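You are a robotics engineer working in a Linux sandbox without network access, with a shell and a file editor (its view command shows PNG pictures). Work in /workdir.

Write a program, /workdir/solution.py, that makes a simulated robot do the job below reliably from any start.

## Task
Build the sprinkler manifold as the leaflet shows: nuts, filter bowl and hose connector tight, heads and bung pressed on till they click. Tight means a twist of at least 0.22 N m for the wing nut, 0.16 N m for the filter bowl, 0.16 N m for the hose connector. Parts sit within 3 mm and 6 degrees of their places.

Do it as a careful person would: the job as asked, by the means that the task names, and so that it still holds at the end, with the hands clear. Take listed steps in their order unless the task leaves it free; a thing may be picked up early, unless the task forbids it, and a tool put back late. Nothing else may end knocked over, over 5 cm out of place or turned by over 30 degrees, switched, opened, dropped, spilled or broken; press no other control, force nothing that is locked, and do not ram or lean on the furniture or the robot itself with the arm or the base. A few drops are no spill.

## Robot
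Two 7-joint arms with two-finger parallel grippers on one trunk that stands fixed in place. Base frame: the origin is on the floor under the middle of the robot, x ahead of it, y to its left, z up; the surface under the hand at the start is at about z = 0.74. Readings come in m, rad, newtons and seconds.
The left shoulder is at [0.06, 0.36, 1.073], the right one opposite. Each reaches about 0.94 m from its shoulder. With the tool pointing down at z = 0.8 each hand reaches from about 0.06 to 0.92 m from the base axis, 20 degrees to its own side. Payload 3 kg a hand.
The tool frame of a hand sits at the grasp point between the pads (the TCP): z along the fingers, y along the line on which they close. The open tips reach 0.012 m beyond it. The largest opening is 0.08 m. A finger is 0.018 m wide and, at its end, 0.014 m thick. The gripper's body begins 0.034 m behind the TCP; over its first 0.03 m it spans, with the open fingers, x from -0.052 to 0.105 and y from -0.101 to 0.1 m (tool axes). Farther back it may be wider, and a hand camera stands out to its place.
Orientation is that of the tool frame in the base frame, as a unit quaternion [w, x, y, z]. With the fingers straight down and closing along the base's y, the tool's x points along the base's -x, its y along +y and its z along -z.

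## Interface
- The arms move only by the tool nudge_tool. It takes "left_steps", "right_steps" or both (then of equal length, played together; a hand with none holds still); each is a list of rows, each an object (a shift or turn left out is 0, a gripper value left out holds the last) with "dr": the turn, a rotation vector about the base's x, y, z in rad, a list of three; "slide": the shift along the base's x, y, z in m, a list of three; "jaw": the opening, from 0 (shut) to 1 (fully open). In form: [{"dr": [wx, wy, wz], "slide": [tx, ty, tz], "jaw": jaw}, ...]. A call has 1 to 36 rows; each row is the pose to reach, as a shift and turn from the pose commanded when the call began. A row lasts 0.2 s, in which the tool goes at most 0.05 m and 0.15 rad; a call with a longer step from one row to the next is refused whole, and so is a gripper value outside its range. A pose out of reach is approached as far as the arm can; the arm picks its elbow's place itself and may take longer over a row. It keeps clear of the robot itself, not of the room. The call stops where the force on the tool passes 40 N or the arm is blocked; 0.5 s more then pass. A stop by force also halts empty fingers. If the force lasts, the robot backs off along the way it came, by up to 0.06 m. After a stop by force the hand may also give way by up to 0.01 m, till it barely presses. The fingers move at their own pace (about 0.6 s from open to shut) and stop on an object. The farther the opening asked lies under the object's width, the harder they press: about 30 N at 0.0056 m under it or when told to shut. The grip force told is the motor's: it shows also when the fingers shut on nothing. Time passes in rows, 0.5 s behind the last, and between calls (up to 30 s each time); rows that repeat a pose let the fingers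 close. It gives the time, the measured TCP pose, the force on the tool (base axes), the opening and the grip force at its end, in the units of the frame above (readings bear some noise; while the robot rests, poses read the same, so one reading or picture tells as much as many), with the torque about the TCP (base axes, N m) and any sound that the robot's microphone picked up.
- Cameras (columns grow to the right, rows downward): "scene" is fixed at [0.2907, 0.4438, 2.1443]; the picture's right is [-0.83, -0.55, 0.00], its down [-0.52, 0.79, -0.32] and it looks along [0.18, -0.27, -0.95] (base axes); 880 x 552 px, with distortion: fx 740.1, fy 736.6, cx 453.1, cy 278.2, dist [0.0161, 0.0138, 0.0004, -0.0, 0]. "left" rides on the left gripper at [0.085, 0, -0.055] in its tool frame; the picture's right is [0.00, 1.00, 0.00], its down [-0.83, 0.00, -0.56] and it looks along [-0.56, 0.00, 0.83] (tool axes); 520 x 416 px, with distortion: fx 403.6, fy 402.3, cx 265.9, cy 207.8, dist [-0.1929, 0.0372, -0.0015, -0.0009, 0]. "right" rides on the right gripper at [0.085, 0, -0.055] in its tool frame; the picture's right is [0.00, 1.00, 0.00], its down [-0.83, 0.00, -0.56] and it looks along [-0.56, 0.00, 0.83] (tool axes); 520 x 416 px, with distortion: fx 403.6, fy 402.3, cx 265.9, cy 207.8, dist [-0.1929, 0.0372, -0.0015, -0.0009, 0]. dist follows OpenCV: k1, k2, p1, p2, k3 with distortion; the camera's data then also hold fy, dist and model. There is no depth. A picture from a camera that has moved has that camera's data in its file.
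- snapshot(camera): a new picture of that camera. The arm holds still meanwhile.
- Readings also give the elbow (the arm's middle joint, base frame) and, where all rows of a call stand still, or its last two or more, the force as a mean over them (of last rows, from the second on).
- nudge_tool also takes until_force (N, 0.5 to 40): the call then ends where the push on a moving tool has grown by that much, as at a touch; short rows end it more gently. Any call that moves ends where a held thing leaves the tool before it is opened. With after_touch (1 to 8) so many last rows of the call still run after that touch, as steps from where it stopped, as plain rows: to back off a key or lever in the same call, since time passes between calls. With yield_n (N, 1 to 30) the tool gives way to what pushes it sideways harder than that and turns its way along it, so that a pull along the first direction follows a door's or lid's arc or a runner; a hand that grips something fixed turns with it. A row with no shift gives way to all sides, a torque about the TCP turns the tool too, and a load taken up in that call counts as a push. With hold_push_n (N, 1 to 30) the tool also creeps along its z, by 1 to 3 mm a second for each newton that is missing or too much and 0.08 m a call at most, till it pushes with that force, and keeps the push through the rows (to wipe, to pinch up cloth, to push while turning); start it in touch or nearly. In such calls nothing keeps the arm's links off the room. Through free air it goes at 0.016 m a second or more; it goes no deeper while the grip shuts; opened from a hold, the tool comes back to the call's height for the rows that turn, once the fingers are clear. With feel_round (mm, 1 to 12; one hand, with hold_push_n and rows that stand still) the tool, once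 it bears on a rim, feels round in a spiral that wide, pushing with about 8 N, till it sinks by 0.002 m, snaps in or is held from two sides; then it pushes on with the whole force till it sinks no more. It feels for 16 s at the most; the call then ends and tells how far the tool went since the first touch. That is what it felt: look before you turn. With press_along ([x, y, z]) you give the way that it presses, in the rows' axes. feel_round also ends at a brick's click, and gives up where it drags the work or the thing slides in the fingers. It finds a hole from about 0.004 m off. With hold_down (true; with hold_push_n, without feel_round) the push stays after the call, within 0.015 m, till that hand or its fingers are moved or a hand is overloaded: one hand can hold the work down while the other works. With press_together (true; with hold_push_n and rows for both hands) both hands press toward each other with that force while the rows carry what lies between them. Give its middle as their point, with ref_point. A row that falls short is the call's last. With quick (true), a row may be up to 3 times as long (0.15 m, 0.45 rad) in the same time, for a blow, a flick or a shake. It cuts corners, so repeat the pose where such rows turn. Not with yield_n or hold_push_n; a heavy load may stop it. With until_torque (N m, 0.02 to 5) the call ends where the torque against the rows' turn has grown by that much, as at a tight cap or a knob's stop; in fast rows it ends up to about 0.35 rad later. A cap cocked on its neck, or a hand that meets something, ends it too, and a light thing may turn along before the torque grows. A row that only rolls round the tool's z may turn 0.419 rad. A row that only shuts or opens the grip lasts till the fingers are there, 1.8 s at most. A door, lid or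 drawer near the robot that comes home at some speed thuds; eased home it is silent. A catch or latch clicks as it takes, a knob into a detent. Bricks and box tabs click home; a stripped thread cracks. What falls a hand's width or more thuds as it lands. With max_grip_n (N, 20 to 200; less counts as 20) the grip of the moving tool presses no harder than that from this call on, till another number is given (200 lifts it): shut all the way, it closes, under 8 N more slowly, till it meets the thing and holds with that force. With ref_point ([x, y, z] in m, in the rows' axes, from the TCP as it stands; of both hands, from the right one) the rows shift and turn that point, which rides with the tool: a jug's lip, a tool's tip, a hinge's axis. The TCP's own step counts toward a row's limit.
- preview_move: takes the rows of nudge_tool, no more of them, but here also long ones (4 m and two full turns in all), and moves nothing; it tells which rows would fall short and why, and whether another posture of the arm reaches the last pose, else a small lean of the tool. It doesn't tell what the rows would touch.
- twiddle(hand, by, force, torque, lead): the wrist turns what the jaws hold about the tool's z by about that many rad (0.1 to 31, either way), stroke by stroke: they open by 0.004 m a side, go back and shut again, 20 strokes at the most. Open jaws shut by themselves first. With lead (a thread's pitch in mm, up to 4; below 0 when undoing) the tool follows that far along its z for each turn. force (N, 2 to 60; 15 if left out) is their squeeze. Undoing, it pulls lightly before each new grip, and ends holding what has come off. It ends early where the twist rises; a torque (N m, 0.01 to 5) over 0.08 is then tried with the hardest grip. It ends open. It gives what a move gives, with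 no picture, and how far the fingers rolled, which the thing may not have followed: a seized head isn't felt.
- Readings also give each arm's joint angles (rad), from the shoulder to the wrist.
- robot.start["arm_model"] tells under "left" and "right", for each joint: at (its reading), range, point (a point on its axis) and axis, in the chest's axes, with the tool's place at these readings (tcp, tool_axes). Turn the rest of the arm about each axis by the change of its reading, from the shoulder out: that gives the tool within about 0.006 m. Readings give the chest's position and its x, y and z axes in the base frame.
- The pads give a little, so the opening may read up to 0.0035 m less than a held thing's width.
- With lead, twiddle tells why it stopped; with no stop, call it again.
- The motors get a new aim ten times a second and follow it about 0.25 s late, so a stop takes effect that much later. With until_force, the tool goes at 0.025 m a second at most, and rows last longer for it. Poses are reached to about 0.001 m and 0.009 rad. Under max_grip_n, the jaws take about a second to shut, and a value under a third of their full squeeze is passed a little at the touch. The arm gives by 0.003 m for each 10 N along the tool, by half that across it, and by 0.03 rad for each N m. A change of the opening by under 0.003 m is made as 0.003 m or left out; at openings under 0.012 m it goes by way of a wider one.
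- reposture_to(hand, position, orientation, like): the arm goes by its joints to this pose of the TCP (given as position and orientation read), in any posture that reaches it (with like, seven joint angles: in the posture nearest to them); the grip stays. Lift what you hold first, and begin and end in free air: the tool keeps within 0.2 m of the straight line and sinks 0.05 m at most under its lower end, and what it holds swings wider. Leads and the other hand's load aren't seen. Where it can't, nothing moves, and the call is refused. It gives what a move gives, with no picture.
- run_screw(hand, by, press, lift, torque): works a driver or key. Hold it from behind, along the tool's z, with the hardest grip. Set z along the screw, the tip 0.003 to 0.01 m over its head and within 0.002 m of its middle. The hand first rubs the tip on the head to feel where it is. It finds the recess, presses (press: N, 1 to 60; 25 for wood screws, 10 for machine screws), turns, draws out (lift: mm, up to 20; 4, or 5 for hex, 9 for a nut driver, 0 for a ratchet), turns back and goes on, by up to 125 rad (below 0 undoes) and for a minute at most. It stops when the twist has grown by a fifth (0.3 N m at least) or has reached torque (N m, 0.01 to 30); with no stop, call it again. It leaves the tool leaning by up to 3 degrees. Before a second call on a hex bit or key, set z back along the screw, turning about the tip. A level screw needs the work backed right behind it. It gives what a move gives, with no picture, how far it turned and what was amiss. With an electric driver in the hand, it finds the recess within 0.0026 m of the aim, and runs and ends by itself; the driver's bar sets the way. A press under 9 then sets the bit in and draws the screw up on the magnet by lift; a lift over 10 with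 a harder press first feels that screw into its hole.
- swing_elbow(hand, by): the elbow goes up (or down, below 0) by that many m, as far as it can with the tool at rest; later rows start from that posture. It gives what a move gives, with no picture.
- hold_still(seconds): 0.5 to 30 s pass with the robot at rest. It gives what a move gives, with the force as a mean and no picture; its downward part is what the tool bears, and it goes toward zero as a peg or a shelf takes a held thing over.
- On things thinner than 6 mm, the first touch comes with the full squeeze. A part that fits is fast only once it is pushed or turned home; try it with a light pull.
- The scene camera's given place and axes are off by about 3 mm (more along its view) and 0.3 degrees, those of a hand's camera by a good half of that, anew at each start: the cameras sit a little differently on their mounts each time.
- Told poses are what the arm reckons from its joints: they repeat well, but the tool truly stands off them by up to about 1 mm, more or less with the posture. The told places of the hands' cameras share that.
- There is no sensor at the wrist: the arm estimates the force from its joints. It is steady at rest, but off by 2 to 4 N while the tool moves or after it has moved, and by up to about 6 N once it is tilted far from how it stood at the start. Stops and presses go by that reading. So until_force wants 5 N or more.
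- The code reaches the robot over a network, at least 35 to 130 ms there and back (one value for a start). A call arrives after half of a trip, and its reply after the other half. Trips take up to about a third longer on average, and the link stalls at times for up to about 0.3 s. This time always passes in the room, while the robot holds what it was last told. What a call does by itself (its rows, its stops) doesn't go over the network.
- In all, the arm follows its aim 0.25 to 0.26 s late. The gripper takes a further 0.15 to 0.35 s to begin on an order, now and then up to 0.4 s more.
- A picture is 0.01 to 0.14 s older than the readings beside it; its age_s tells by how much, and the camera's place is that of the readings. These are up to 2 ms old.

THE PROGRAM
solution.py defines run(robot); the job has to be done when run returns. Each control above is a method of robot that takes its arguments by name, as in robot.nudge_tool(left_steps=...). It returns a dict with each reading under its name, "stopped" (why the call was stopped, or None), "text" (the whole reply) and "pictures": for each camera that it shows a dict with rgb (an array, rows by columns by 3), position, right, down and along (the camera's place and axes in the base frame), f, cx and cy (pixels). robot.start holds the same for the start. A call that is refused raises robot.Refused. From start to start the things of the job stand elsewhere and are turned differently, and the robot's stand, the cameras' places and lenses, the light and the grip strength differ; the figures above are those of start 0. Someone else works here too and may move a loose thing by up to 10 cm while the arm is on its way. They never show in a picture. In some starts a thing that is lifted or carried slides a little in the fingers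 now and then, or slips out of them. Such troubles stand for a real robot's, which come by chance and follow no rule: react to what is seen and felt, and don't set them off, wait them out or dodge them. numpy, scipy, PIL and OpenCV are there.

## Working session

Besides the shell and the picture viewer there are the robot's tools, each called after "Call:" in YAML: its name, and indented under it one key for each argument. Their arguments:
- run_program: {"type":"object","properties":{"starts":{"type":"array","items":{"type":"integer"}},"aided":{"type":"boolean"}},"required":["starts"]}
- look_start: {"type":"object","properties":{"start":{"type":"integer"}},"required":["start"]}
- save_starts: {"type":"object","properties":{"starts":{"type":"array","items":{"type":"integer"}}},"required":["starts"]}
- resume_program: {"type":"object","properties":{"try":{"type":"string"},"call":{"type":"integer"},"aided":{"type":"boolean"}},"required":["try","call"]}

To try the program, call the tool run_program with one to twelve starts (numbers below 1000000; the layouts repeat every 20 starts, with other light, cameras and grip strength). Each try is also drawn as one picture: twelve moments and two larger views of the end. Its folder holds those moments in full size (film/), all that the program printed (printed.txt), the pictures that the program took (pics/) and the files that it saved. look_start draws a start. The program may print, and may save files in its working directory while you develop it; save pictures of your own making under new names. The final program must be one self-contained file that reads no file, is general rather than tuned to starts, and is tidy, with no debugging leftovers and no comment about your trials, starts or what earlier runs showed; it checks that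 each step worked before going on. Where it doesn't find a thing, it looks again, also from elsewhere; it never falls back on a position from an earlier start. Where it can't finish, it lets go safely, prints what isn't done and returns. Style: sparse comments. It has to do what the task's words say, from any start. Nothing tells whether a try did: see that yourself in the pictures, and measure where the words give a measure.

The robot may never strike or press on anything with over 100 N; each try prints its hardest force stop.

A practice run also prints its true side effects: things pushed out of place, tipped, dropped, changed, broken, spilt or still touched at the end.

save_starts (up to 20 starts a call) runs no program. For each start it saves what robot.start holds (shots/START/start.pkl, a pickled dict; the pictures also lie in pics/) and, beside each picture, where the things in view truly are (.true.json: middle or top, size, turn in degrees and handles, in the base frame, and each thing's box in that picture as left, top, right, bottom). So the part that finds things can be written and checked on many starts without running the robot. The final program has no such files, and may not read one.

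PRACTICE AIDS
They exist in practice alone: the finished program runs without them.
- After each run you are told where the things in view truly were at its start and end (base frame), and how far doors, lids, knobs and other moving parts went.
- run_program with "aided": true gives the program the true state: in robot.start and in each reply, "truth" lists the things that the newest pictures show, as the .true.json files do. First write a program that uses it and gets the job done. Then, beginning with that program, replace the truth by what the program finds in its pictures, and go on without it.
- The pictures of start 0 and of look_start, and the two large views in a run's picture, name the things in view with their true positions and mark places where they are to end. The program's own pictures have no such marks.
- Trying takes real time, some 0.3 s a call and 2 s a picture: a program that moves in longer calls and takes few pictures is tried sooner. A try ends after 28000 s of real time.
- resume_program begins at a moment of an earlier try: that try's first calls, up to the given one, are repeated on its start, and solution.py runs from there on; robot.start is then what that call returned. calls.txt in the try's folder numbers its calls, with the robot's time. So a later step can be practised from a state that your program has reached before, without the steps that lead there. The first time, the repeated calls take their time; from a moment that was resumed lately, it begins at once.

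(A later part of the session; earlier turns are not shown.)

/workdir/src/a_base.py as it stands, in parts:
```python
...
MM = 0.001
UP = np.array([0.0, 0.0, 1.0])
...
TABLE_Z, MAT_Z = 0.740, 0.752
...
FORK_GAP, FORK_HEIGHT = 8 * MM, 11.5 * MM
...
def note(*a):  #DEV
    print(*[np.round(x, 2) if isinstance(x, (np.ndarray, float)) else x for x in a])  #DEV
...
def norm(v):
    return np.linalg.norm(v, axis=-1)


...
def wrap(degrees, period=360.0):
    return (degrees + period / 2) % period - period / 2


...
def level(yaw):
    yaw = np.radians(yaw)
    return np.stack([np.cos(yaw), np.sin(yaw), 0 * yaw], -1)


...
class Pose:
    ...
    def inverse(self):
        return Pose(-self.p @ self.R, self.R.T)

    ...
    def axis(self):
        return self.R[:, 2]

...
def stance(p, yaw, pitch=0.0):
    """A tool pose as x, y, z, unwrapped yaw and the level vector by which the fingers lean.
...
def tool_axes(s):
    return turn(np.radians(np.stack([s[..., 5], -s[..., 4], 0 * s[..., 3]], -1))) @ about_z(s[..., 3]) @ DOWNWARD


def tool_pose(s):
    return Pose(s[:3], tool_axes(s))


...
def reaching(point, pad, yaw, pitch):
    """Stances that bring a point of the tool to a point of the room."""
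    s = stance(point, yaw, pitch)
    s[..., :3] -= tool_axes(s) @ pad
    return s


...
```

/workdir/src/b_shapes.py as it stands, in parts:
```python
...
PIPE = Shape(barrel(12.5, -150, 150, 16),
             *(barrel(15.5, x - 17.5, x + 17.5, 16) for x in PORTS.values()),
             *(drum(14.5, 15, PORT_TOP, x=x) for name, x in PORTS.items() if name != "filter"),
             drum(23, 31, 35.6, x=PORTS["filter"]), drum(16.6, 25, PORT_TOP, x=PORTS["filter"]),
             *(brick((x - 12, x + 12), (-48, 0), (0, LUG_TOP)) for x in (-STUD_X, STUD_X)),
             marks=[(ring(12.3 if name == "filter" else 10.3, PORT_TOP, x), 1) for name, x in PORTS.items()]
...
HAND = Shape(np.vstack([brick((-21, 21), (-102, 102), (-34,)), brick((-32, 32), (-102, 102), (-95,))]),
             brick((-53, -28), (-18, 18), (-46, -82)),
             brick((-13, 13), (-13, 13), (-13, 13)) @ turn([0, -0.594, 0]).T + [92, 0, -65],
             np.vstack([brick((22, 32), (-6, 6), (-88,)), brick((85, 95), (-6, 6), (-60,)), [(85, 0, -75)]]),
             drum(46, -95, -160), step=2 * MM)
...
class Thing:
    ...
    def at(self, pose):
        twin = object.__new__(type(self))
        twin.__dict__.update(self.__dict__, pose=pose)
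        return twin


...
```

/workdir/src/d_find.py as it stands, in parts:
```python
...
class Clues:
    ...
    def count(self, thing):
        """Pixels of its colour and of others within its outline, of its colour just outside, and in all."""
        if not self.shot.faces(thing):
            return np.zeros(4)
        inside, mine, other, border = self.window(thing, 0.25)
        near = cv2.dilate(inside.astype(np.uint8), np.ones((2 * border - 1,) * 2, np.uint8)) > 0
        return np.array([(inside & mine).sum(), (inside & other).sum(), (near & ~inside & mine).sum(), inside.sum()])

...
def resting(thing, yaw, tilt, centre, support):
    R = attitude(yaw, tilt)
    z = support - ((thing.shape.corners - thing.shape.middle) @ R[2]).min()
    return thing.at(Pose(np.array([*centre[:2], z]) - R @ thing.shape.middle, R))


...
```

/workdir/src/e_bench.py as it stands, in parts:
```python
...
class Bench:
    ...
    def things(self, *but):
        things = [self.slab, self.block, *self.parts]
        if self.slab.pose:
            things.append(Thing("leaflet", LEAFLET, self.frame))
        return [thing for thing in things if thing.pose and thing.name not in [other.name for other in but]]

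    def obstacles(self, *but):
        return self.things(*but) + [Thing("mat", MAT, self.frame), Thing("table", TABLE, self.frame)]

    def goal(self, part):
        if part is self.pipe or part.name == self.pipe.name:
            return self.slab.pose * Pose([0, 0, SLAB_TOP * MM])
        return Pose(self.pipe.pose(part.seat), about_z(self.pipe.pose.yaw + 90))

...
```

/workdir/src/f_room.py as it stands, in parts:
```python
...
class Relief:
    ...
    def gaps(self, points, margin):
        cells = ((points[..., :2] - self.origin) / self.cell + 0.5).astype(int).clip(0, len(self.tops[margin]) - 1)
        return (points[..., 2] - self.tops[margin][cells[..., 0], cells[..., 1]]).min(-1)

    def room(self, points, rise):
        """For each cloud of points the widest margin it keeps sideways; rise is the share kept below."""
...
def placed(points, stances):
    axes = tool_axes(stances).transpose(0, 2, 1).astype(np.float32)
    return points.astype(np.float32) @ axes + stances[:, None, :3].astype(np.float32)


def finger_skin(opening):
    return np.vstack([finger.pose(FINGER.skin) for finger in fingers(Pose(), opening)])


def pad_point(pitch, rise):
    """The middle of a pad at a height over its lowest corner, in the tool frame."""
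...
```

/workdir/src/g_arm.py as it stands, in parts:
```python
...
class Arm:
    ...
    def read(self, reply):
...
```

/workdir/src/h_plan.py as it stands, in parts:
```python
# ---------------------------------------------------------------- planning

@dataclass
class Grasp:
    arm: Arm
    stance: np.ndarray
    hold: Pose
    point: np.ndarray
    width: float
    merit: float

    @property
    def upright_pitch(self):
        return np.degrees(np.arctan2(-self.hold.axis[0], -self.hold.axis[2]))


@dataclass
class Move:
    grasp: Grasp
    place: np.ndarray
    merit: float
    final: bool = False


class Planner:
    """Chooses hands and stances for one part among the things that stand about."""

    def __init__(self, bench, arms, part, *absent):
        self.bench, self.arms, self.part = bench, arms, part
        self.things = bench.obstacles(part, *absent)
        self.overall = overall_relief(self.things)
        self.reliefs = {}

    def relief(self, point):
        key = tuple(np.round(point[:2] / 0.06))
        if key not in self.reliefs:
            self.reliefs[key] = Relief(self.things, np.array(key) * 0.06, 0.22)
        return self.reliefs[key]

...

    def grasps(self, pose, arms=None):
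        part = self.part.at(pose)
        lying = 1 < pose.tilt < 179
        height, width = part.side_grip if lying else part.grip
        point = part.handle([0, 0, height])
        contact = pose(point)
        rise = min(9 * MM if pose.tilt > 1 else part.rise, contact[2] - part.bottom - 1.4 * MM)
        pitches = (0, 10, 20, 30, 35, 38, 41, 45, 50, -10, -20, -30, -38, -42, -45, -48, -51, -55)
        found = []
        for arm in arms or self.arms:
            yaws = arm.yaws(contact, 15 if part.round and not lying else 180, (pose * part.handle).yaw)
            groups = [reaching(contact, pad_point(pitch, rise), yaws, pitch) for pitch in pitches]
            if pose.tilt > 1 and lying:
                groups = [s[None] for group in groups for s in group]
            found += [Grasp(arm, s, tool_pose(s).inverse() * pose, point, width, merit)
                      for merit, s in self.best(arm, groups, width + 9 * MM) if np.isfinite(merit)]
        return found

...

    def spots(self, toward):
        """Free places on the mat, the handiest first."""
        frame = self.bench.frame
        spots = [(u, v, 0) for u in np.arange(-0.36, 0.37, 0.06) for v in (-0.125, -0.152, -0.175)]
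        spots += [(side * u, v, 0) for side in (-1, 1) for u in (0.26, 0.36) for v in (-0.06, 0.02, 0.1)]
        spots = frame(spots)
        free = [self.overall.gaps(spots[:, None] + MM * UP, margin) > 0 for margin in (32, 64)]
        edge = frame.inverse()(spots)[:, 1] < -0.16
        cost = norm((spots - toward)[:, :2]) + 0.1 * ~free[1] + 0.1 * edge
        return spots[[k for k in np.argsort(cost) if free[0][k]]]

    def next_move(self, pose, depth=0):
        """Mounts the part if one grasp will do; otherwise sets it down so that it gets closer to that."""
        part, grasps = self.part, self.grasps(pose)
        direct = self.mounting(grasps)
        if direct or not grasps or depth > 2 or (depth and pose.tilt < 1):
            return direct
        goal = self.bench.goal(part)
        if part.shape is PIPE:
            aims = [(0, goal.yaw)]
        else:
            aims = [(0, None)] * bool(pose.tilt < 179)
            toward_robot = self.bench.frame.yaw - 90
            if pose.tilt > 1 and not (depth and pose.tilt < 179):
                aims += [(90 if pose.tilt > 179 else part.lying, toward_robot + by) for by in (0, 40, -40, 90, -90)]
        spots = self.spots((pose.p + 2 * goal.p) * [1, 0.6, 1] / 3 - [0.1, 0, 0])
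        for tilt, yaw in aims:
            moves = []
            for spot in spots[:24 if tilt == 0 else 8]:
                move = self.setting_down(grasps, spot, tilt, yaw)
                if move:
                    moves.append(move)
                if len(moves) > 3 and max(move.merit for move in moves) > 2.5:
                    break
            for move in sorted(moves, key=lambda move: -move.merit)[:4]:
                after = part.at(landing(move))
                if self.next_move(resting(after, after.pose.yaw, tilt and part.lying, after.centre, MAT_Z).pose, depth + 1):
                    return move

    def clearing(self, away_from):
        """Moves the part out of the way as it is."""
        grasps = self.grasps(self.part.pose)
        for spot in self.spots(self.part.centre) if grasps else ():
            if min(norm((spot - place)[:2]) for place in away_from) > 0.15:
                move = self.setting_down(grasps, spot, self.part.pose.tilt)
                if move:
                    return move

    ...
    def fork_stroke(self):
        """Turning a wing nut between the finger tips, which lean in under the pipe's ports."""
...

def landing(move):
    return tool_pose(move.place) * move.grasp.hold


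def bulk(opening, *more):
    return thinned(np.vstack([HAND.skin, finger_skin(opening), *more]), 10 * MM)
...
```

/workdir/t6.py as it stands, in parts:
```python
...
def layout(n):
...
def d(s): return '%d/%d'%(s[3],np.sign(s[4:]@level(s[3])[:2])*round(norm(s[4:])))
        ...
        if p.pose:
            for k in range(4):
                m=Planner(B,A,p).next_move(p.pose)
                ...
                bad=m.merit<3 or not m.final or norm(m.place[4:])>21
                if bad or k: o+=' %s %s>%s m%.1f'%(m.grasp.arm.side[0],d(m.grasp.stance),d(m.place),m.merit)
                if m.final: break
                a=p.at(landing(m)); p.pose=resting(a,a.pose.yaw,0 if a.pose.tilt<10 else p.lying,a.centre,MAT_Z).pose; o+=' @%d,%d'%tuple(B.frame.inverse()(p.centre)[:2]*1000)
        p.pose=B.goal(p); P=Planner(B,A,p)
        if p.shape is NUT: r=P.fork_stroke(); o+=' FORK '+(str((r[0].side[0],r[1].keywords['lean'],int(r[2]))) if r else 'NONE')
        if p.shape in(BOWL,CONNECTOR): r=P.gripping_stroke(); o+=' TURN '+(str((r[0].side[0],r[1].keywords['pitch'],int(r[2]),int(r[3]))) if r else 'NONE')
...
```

```bash
cd /workdir && cat > t7.py <<'EOF'
from t6 import *
B,A=layout(3); B.pipe.pose=B.goal(B.pipe)
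for p in B.parts[1:]: p.pose=None
for p in B.parts[1:3]:
    P=Planner(B,A,p); contact=B.goal(p)([0,0,FORK_HEIGHT+3*MM]); rel=P.relief(contact)
    for lean in (0,6,12,16,20):
        yaws=np.arange(-110,111,10.)+B.frame.yaw+90; s=stance(contact,yaws); s[:,4:]=lean*level(B.pipe.pose.yaw+90)[:2]; s[:,:3]-=tool_axes(s)@[0,0,9*MM]
        note(p.name,lean,rel.room(placed(finger_skin(FORK_GAP),s),0).astype(int),rel.room(placed(HAND.skin,s),0.4).min())
for n,k in ((0,1),(9,1),(5,4),(9,9),(9,15)):
    B,A=layout(n); B.pipe.pose=B.goal(B.pipe); p=B.parts[k]
    for q in B.parts[1:k]: q.pose=B.goal(q)
    P=Planner(B,A,p); G=P.grasps(p.pose)
    note(n,p.name,B.frame.inverse()(p.centre)*1000,p.centre,p.pose.yaw,p.pose.tilt,[(g.arm.side[0],d(g.stance),round(float(g.merit),1)) for g in G],[(q.name,int(norm(q.centre-p.centre)*1000)) for q in B.things(p) if norm(q.centre-p.centre)<0.12])
EOF
./py t7.py
```

```text
left wing nut 0 [1 0 0 0 0 1 0 1 0 1 1 0 0 0 1 0 1 0 1 0 0 0 0] 8.0
left wing nut 6 [1 0 0 0 0 0 0 1 0 0 1 0 0 0 0 0 1 0 1 0 0 0 0] 8.0
left wing nut 12 [1 0 0 0 0 0 0 0 0 0 0 0 0 0 0 0 1 0 1 0 0 0 0] 8.0
left wing nut 16 [0 0 0 0 0 0 0 0 0 0 0 0 0 0 0 0 1 0 0 0 0 0 0] 8.0
left wing nut 20 [0 0 0 0 0 0 0 0 0 1 0 0 0 0 0 0 1 0 0 0 0 0 0] 8.0
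right wing nut 0 [0 0 0 0 0 0 0 0 1 1 0 0 0 1 0 0 0 0 0 0 0 0 0] 8.0
right wing nut 6 [0 0 0 0 0 0 0 0 1 0 0 0 0 1 0 0 0 0 0 0 0 0 0] 8.0
right wing nut 12 [0 0 0 0 0 0 0 1 1 0 0 0 0 0 0 0 0 0 0 0 0 0 0] 8.0
right wing nut 16 [0 0 0 0 0 0 0 1 0 0 0 0 0 0 0 0 0 0 0 0 0 0 0] 8.0
right wing nut 20 [0 0 0 0 0 0 0 1 0 0 0 0 0 0 0 0 0 0 0 0 0 0 0] 8.0
0 left wing nut [-293.67 -142.51    7.26] [0.56 0.3  0.76] -215.0 90.0 [] [('right wing nut', 64), ('filter screen', 83)]
9 left wing nut [-274.21  -47.18    7.26] [0.72 0.26 0.76] -85.0 90.0 [] [('right wing nut', 51)]
5 filter bowl [-240.35    0.42   20.9 ] [0.72 0.22 0.77] -13.0 90.0 [] []
9 long riser's grommet [463.4  -13.91   1.88] [ 0.78 -0.48  0.75] -32.0 79.0 [] [('short riser', 83), ('red head', 88)]
9 red head [495.31  69.03   1.  ] [ 0.86 -0.51  0.75] 75.0 180.0 [('r', '-14/10', 3.7), ('r', '30/20', 3.2), ('r', '45/30', 2.9), ('r', '165/-10', 3.0), ('r', '120/-20', 3.0), ('r', '120/-30', 2.4), ('r', '105/-38', 2.1), ('r', '105/-42', 1.5), ('r', '-119/-45', 1.3), ('r', '-119/-48', 1.1), ('r', '-119/-51', 0.6)] []
```

```bash
cd /workdir && cat > ed.py <<'EOF'
def sub(p,a,b):
    p='src/'+p if '/' not in p else p
    s=open(p).read(); assert s.count(a)==1,(p,s.count(a),a); open(p,'w').write(s.replace(a,b))
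def span(p,a,b,new):
    p='src/'+p if '/' not in p else p
    s=open(p).read(); i=s.index(a); j=s.index(b,i) if b else len(s); open(p,'w').write(s[:i]+new+s[j:])
EOF
./py - <<'EOF'
from ed import *
span('h_plan.py','@dataclass\nclass Grasp','class Planner','''@dataclass
class Grasp:
    arm: Arm
    stance: np.ndarray
    hold: Pose
    point: np.ndarray
    width: float
    merit: float

    @property
    def endwise(self):
        return abs(self.hold.axis[1]) > 0.5

    def pitches_for(self, tilt):
        """The tool's pitches at which the held part has a tilt."""
        if self.endwise:
            return [self.stance[4:] @ level(self.stance[3])[:2]] * bool(tilt)
        upright = np.degrees(np.arctan2(-self.hold.axis[0], -self.hold.axis[2]))
        return [pitch for pitch in {wrap(upright + tilt), wrap(upright - tilt)} if -60.5 < pitch < 56]


@dataclass
class Move:
    grasp: Grasp
    place: np.ndarray
    merit: float
    final: bool = False

    @property
    def landing(self):
        return tool_pose(self.place) * self.grasp.hold


''')
span('h_plan.py','    def grasps(self','    def spots','''    def grasps(self, pose):
        part = self.part.at(pose)
        lying = 1 < pose.tilt < 179
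        height, width = part.side_grip if lying else part.grip
        point = part.handle([0, 0, height])
        rise = min(9 * MM if pose.tilt > 1 else part.rise, pose(point)[2] - part.bottom - 1.4 * MM)
        ways = [(point, width, rise, 0, PITCHES)]
        if lying and part.shape.height < 0.068:
            middle = np.array([0, 0, part.shape.height / 2])
            ways += [(middle, part.shape.height, min(9 * MM, pose(middle)[2] - floor - 1.6 * MM), 90, (0, 15, 30, -15, -30))
                     for floor in {round(part.bottom, 3), max(MAT_Z, round(part.bottom, 3))}]
        found = []
        for arm in self.arms:
            for point, width, rise, across, pitches in ways:
                yaws = arm.yaws(pose(point), 15 if part.round and not lying else 180, (pose * part.handle).yaw + across)
                groups = [reaching(pose(point) + max(0, MM - rise) * UP, pad_point(pitch, max(rise, MM)), yaws, pitch)
                          for pitch in pitches]
                if lying:
                    groups = [s[None] for group in groups for s in group]
                found += [Grasp(arm, s, tool_pose(s).inverse() * pose, point, width, merit - across / 60)
                          for merit, s in self.best(arm, groups, width + 9 * MM) if np.isfinite(merit)]
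        return found

    def placing(self, grasps, contact, tilt, yaw, final=False):
        """The best move that brings a part's grip point to contact(grasp, pitch), or None."""
        moves = []
        for arm in self.arms:
            options = []
            for g, pitch in ((g, pitch) for g in grasps if g.arm is arm for pitch in g.pitches_for(tilt)):
                point = contact(g, pitch)
                through = 0 if yaw is None else yaw - (tool_pose(stance(point, 0, pitch)) * g.hold).yaw
                yaws = arm.yaws(point, 15 if yaw is None else 360, through)
                if len(yaws) and not (final and abs(pitch) > self.part.pitch):
                    options.append((g, reaching(point, g.hold(g.point), yaws, pitch)))
            if options:
                best = self.best(arm, [stances for _, stances in options], max(g.width for g, _ in options) + 6 * MM)
                moves += [Move(g, s, merit + g.merit, final) for (g, _), (merit, s) in zip(options, best) if np.isfinite(merit)]
        return max(moves, key=lambda move: move.merit, default=None)

    def mounting(self, grasps):
        goal = self.bench.goal(self.part)
        return self.placing(grasps, lambda g, _: goal(g.point), 0, goal.yaw if self.part.shape is PIPE else None, True)

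    def setting_down(self, grasps, spot, tilt, yaw=None):
        def contact(g, pitch):
            up = (tool_axes(stance(spot, 0, pitch)) @ g.hold.R)[2]
            return np.array([*spot[:2], MAT_Z - ((self.part.shape.corners - g.point) @ up).min()])

        move = self.placing(grasps, contact, tilt, yaw)
        if move and self.relief(spot).gaps(move.landing(self.part.shape.skin) + 2 * MM * UP, 8) > 0:
            return move

''')
span('h_plan.py','    def next_move','    def clearing','''    def next_move(self, pose, may_shift=True):
        """Mounts the part if one grasp will do; otherwise sets it down so that it gets closer to that."""
        part, grasps = self.part, self.grasps(pose)
        goal = self.bench.goal(part)
        best = self.mounting(grasps)
        if part.shape is PIPE:
            aims = [(0, goal.yaw)] * may_shift
        elif pose.tilt < 1:
            aims = [(0, None)] * may_shift
        elif pose.tilt < 179:
            aims = [(0, None)] + [(part.lying, self.bench.frame.yaw - 90 + by) for by in (0, 45, -45, 90, -90)] * may_shift
        else:
            aims = [(90, None)]
        spots = self.spots((pose.p + 2 * goal.p) * [1, 0.6, 1] / 3 - [0.1, 0, 0])
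        for tilt, yaw in aims:
            if not grasps or (best and best.merit > GOOD_ENOUGH):
                break
            moves = []
            for spot in spots[:24 if yaw is None or tilt == 0 else 6]:
                moves += filter(None, [self.setting_down(grasps, spot, tilt, yaw)])
                if len(moves) > 2 and max(move.merit for move in moves) > GOOD_ENOUGH + 0.5:
                    break
            for move in sorted(moves, key=lambda move: -move.merit)[:3]:
                if not best or best.merit < min(move.merit, GOOD_ENOUGH):
                    following = self.next_move(self.settled(move).pose, pose.tilt > 179)
                    move.merit = min(move.merit, following.merit - 0.5) if following else -np.inf
                    if following and (not best or move.merit > best.merit):
                        best = move
        return best

    def settled(self, move):
        part = self.part.at(move.landing)
        return resting(part, part.pose.yaw, (0, part.lying, 180)[round(part.pose.tilt / 90)], part.centre, MAT_Z)

''')
sub('h_plan.py','''def landing(move):
    return tool_pose(move.place) * move.grasp.hold


''','')
sub('h_plan.py','''planning

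''','''planning

PITCHES = (0, 10, 20, 30, 33, 35, 38, 41, 45, 50, -10, -20, -30, -38, -42, -45, -48, -51, -55)
GOOD_ENOUGH = 3.2


''')
sub('h_plan.py','''        self.things = bench.obstacles(part, *absent)
''','''        self.things = bench.obstacles(part, *absent)
''')
s=open('t6.py').read()
s=s.replace("a=p.at(landing(m)); p.pose=resting(a,a.pose.yaw,0 if a.pose.tilt<10 else p.lying,a.centre,MAT_Z).pose;","p.pose=Planner(B,A,p).settled(m).pose;").replace("r=P.fork_stroke()","r=Planner(B,A,p,B.slab).fork_stroke()").replace("m.merit)\n","m.merit)+'E'*int(m.grasp.endwise)\n").replace("range(4)","range(5)")
open('t6.py','w').write(s)
s=open('t7.py').read().replace("P=Planner(B,A,p); contact","P=Planner(B,A,p,B.slab); contact"); s=s[:s.index('for n,k')]
open('t7.py','w').write(s)
EOF
./py t7.py; ./py t6.py 0,9 > v/o1.txt 2>&1 & ./py t6.py 17,5 > v/o2.txt 2>&1; wait; cat v/o1.txt v/o2.txt
```

```text
left wing nut 0 [2 2 1 2 1 2 3 3 3 2 3 5 5 3 1 1 2 2 2 2 1 2 1] 8.0
left wing nut 6 [2 3 1 2 2 2 2 3 3 3 5 5 5 3 3 1 2 2 2 3 1 2 2] 8.0
left wing nut 12 [3 3 1 3 3 3 3 3 5 5 5 5 5 5 3 2 2 3 3 3 1 3 3] 8.0
left wing nut 16 [3 3 2 3 3 3 5 5 5 5 5 5 8 5 3 2 3 3 3 3 2 3 3] 8.0
left wing nut 20 [3 3 3 3 5 5 5 5 5 5 5 5 8 5 3 3 3 5 3 3 3 3 5] 8.0
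right wing nut 0 [0 0 0 0 0 0 0 0 1 5 8 8 8 8 5 2 0 0 0 0 0 0 0] 8.0
right wing nut 6 [0 0 0 0 0 0 0 0 3 5 5 8 8 8 5 2 0 0 0 0 0 0 0] 8.0
right wing nut 12 [0 0 0 1 0 0 0 1 3 5 5 8 8 5 5 3 0 0 0 0 0 1 0] 8.0
right wing nut 16 [0 1 2 1 1 0 1 1 3 5 8 8 8 8 5 3 2 1 0 1 2 1 1] 8.0
right wing nut 20 [2 2 2 2 2 2 2 2 3 5 8 8 8 8 5 3 2 2 2 2 2 2 2] 8.0
Traceback (most recent call last):
  File "/workdir/t6.py", line 36, in <module>
    m=Planner(B,A,p).next_move(p.pose)
  File "src/h_plan.py", line 165, in next_move
    following = self.next_move(self.settled(move).pose, pose.tilt > 179)
  File "src/h_plan.py", line 151, in next_move
    aims = [(0, None)] + [(part.lying, self.bench.frame.yaw - 90 + by) for by in (0, 45, -45, 90, -90)] * may_shift
                         ~~~~~~~~~~~~~~~~~~~~~~~~~~~~~~~~~~~~~~~~~~~~~~~~~~~~~~~~~~~~~~~~~~~~~~~~~~~~~~~^~~~~~~~~~~
TypeError: can't multiply sequence by non-int of type 'numpy.bool'
Traceback (most recent call last):
  File "/workdir/t6.py", line 36, in <module>
    m=Planner(B,A,p).next_move(p.pose)
  File "src/h_plan.py", line 165, in next_move
    following = self.next_move(self.settled(move).pose, pose.tilt > 179)
  File "src/h_plan.py", line 147, in next_move
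    aims = [(0, goal.yaw)] * may_shift
           ~~~~~~~~~~~~~~~~^~~~~~~~~~~
TypeError: can't multiply sequence by non-int of type 'numpy.bool'
```

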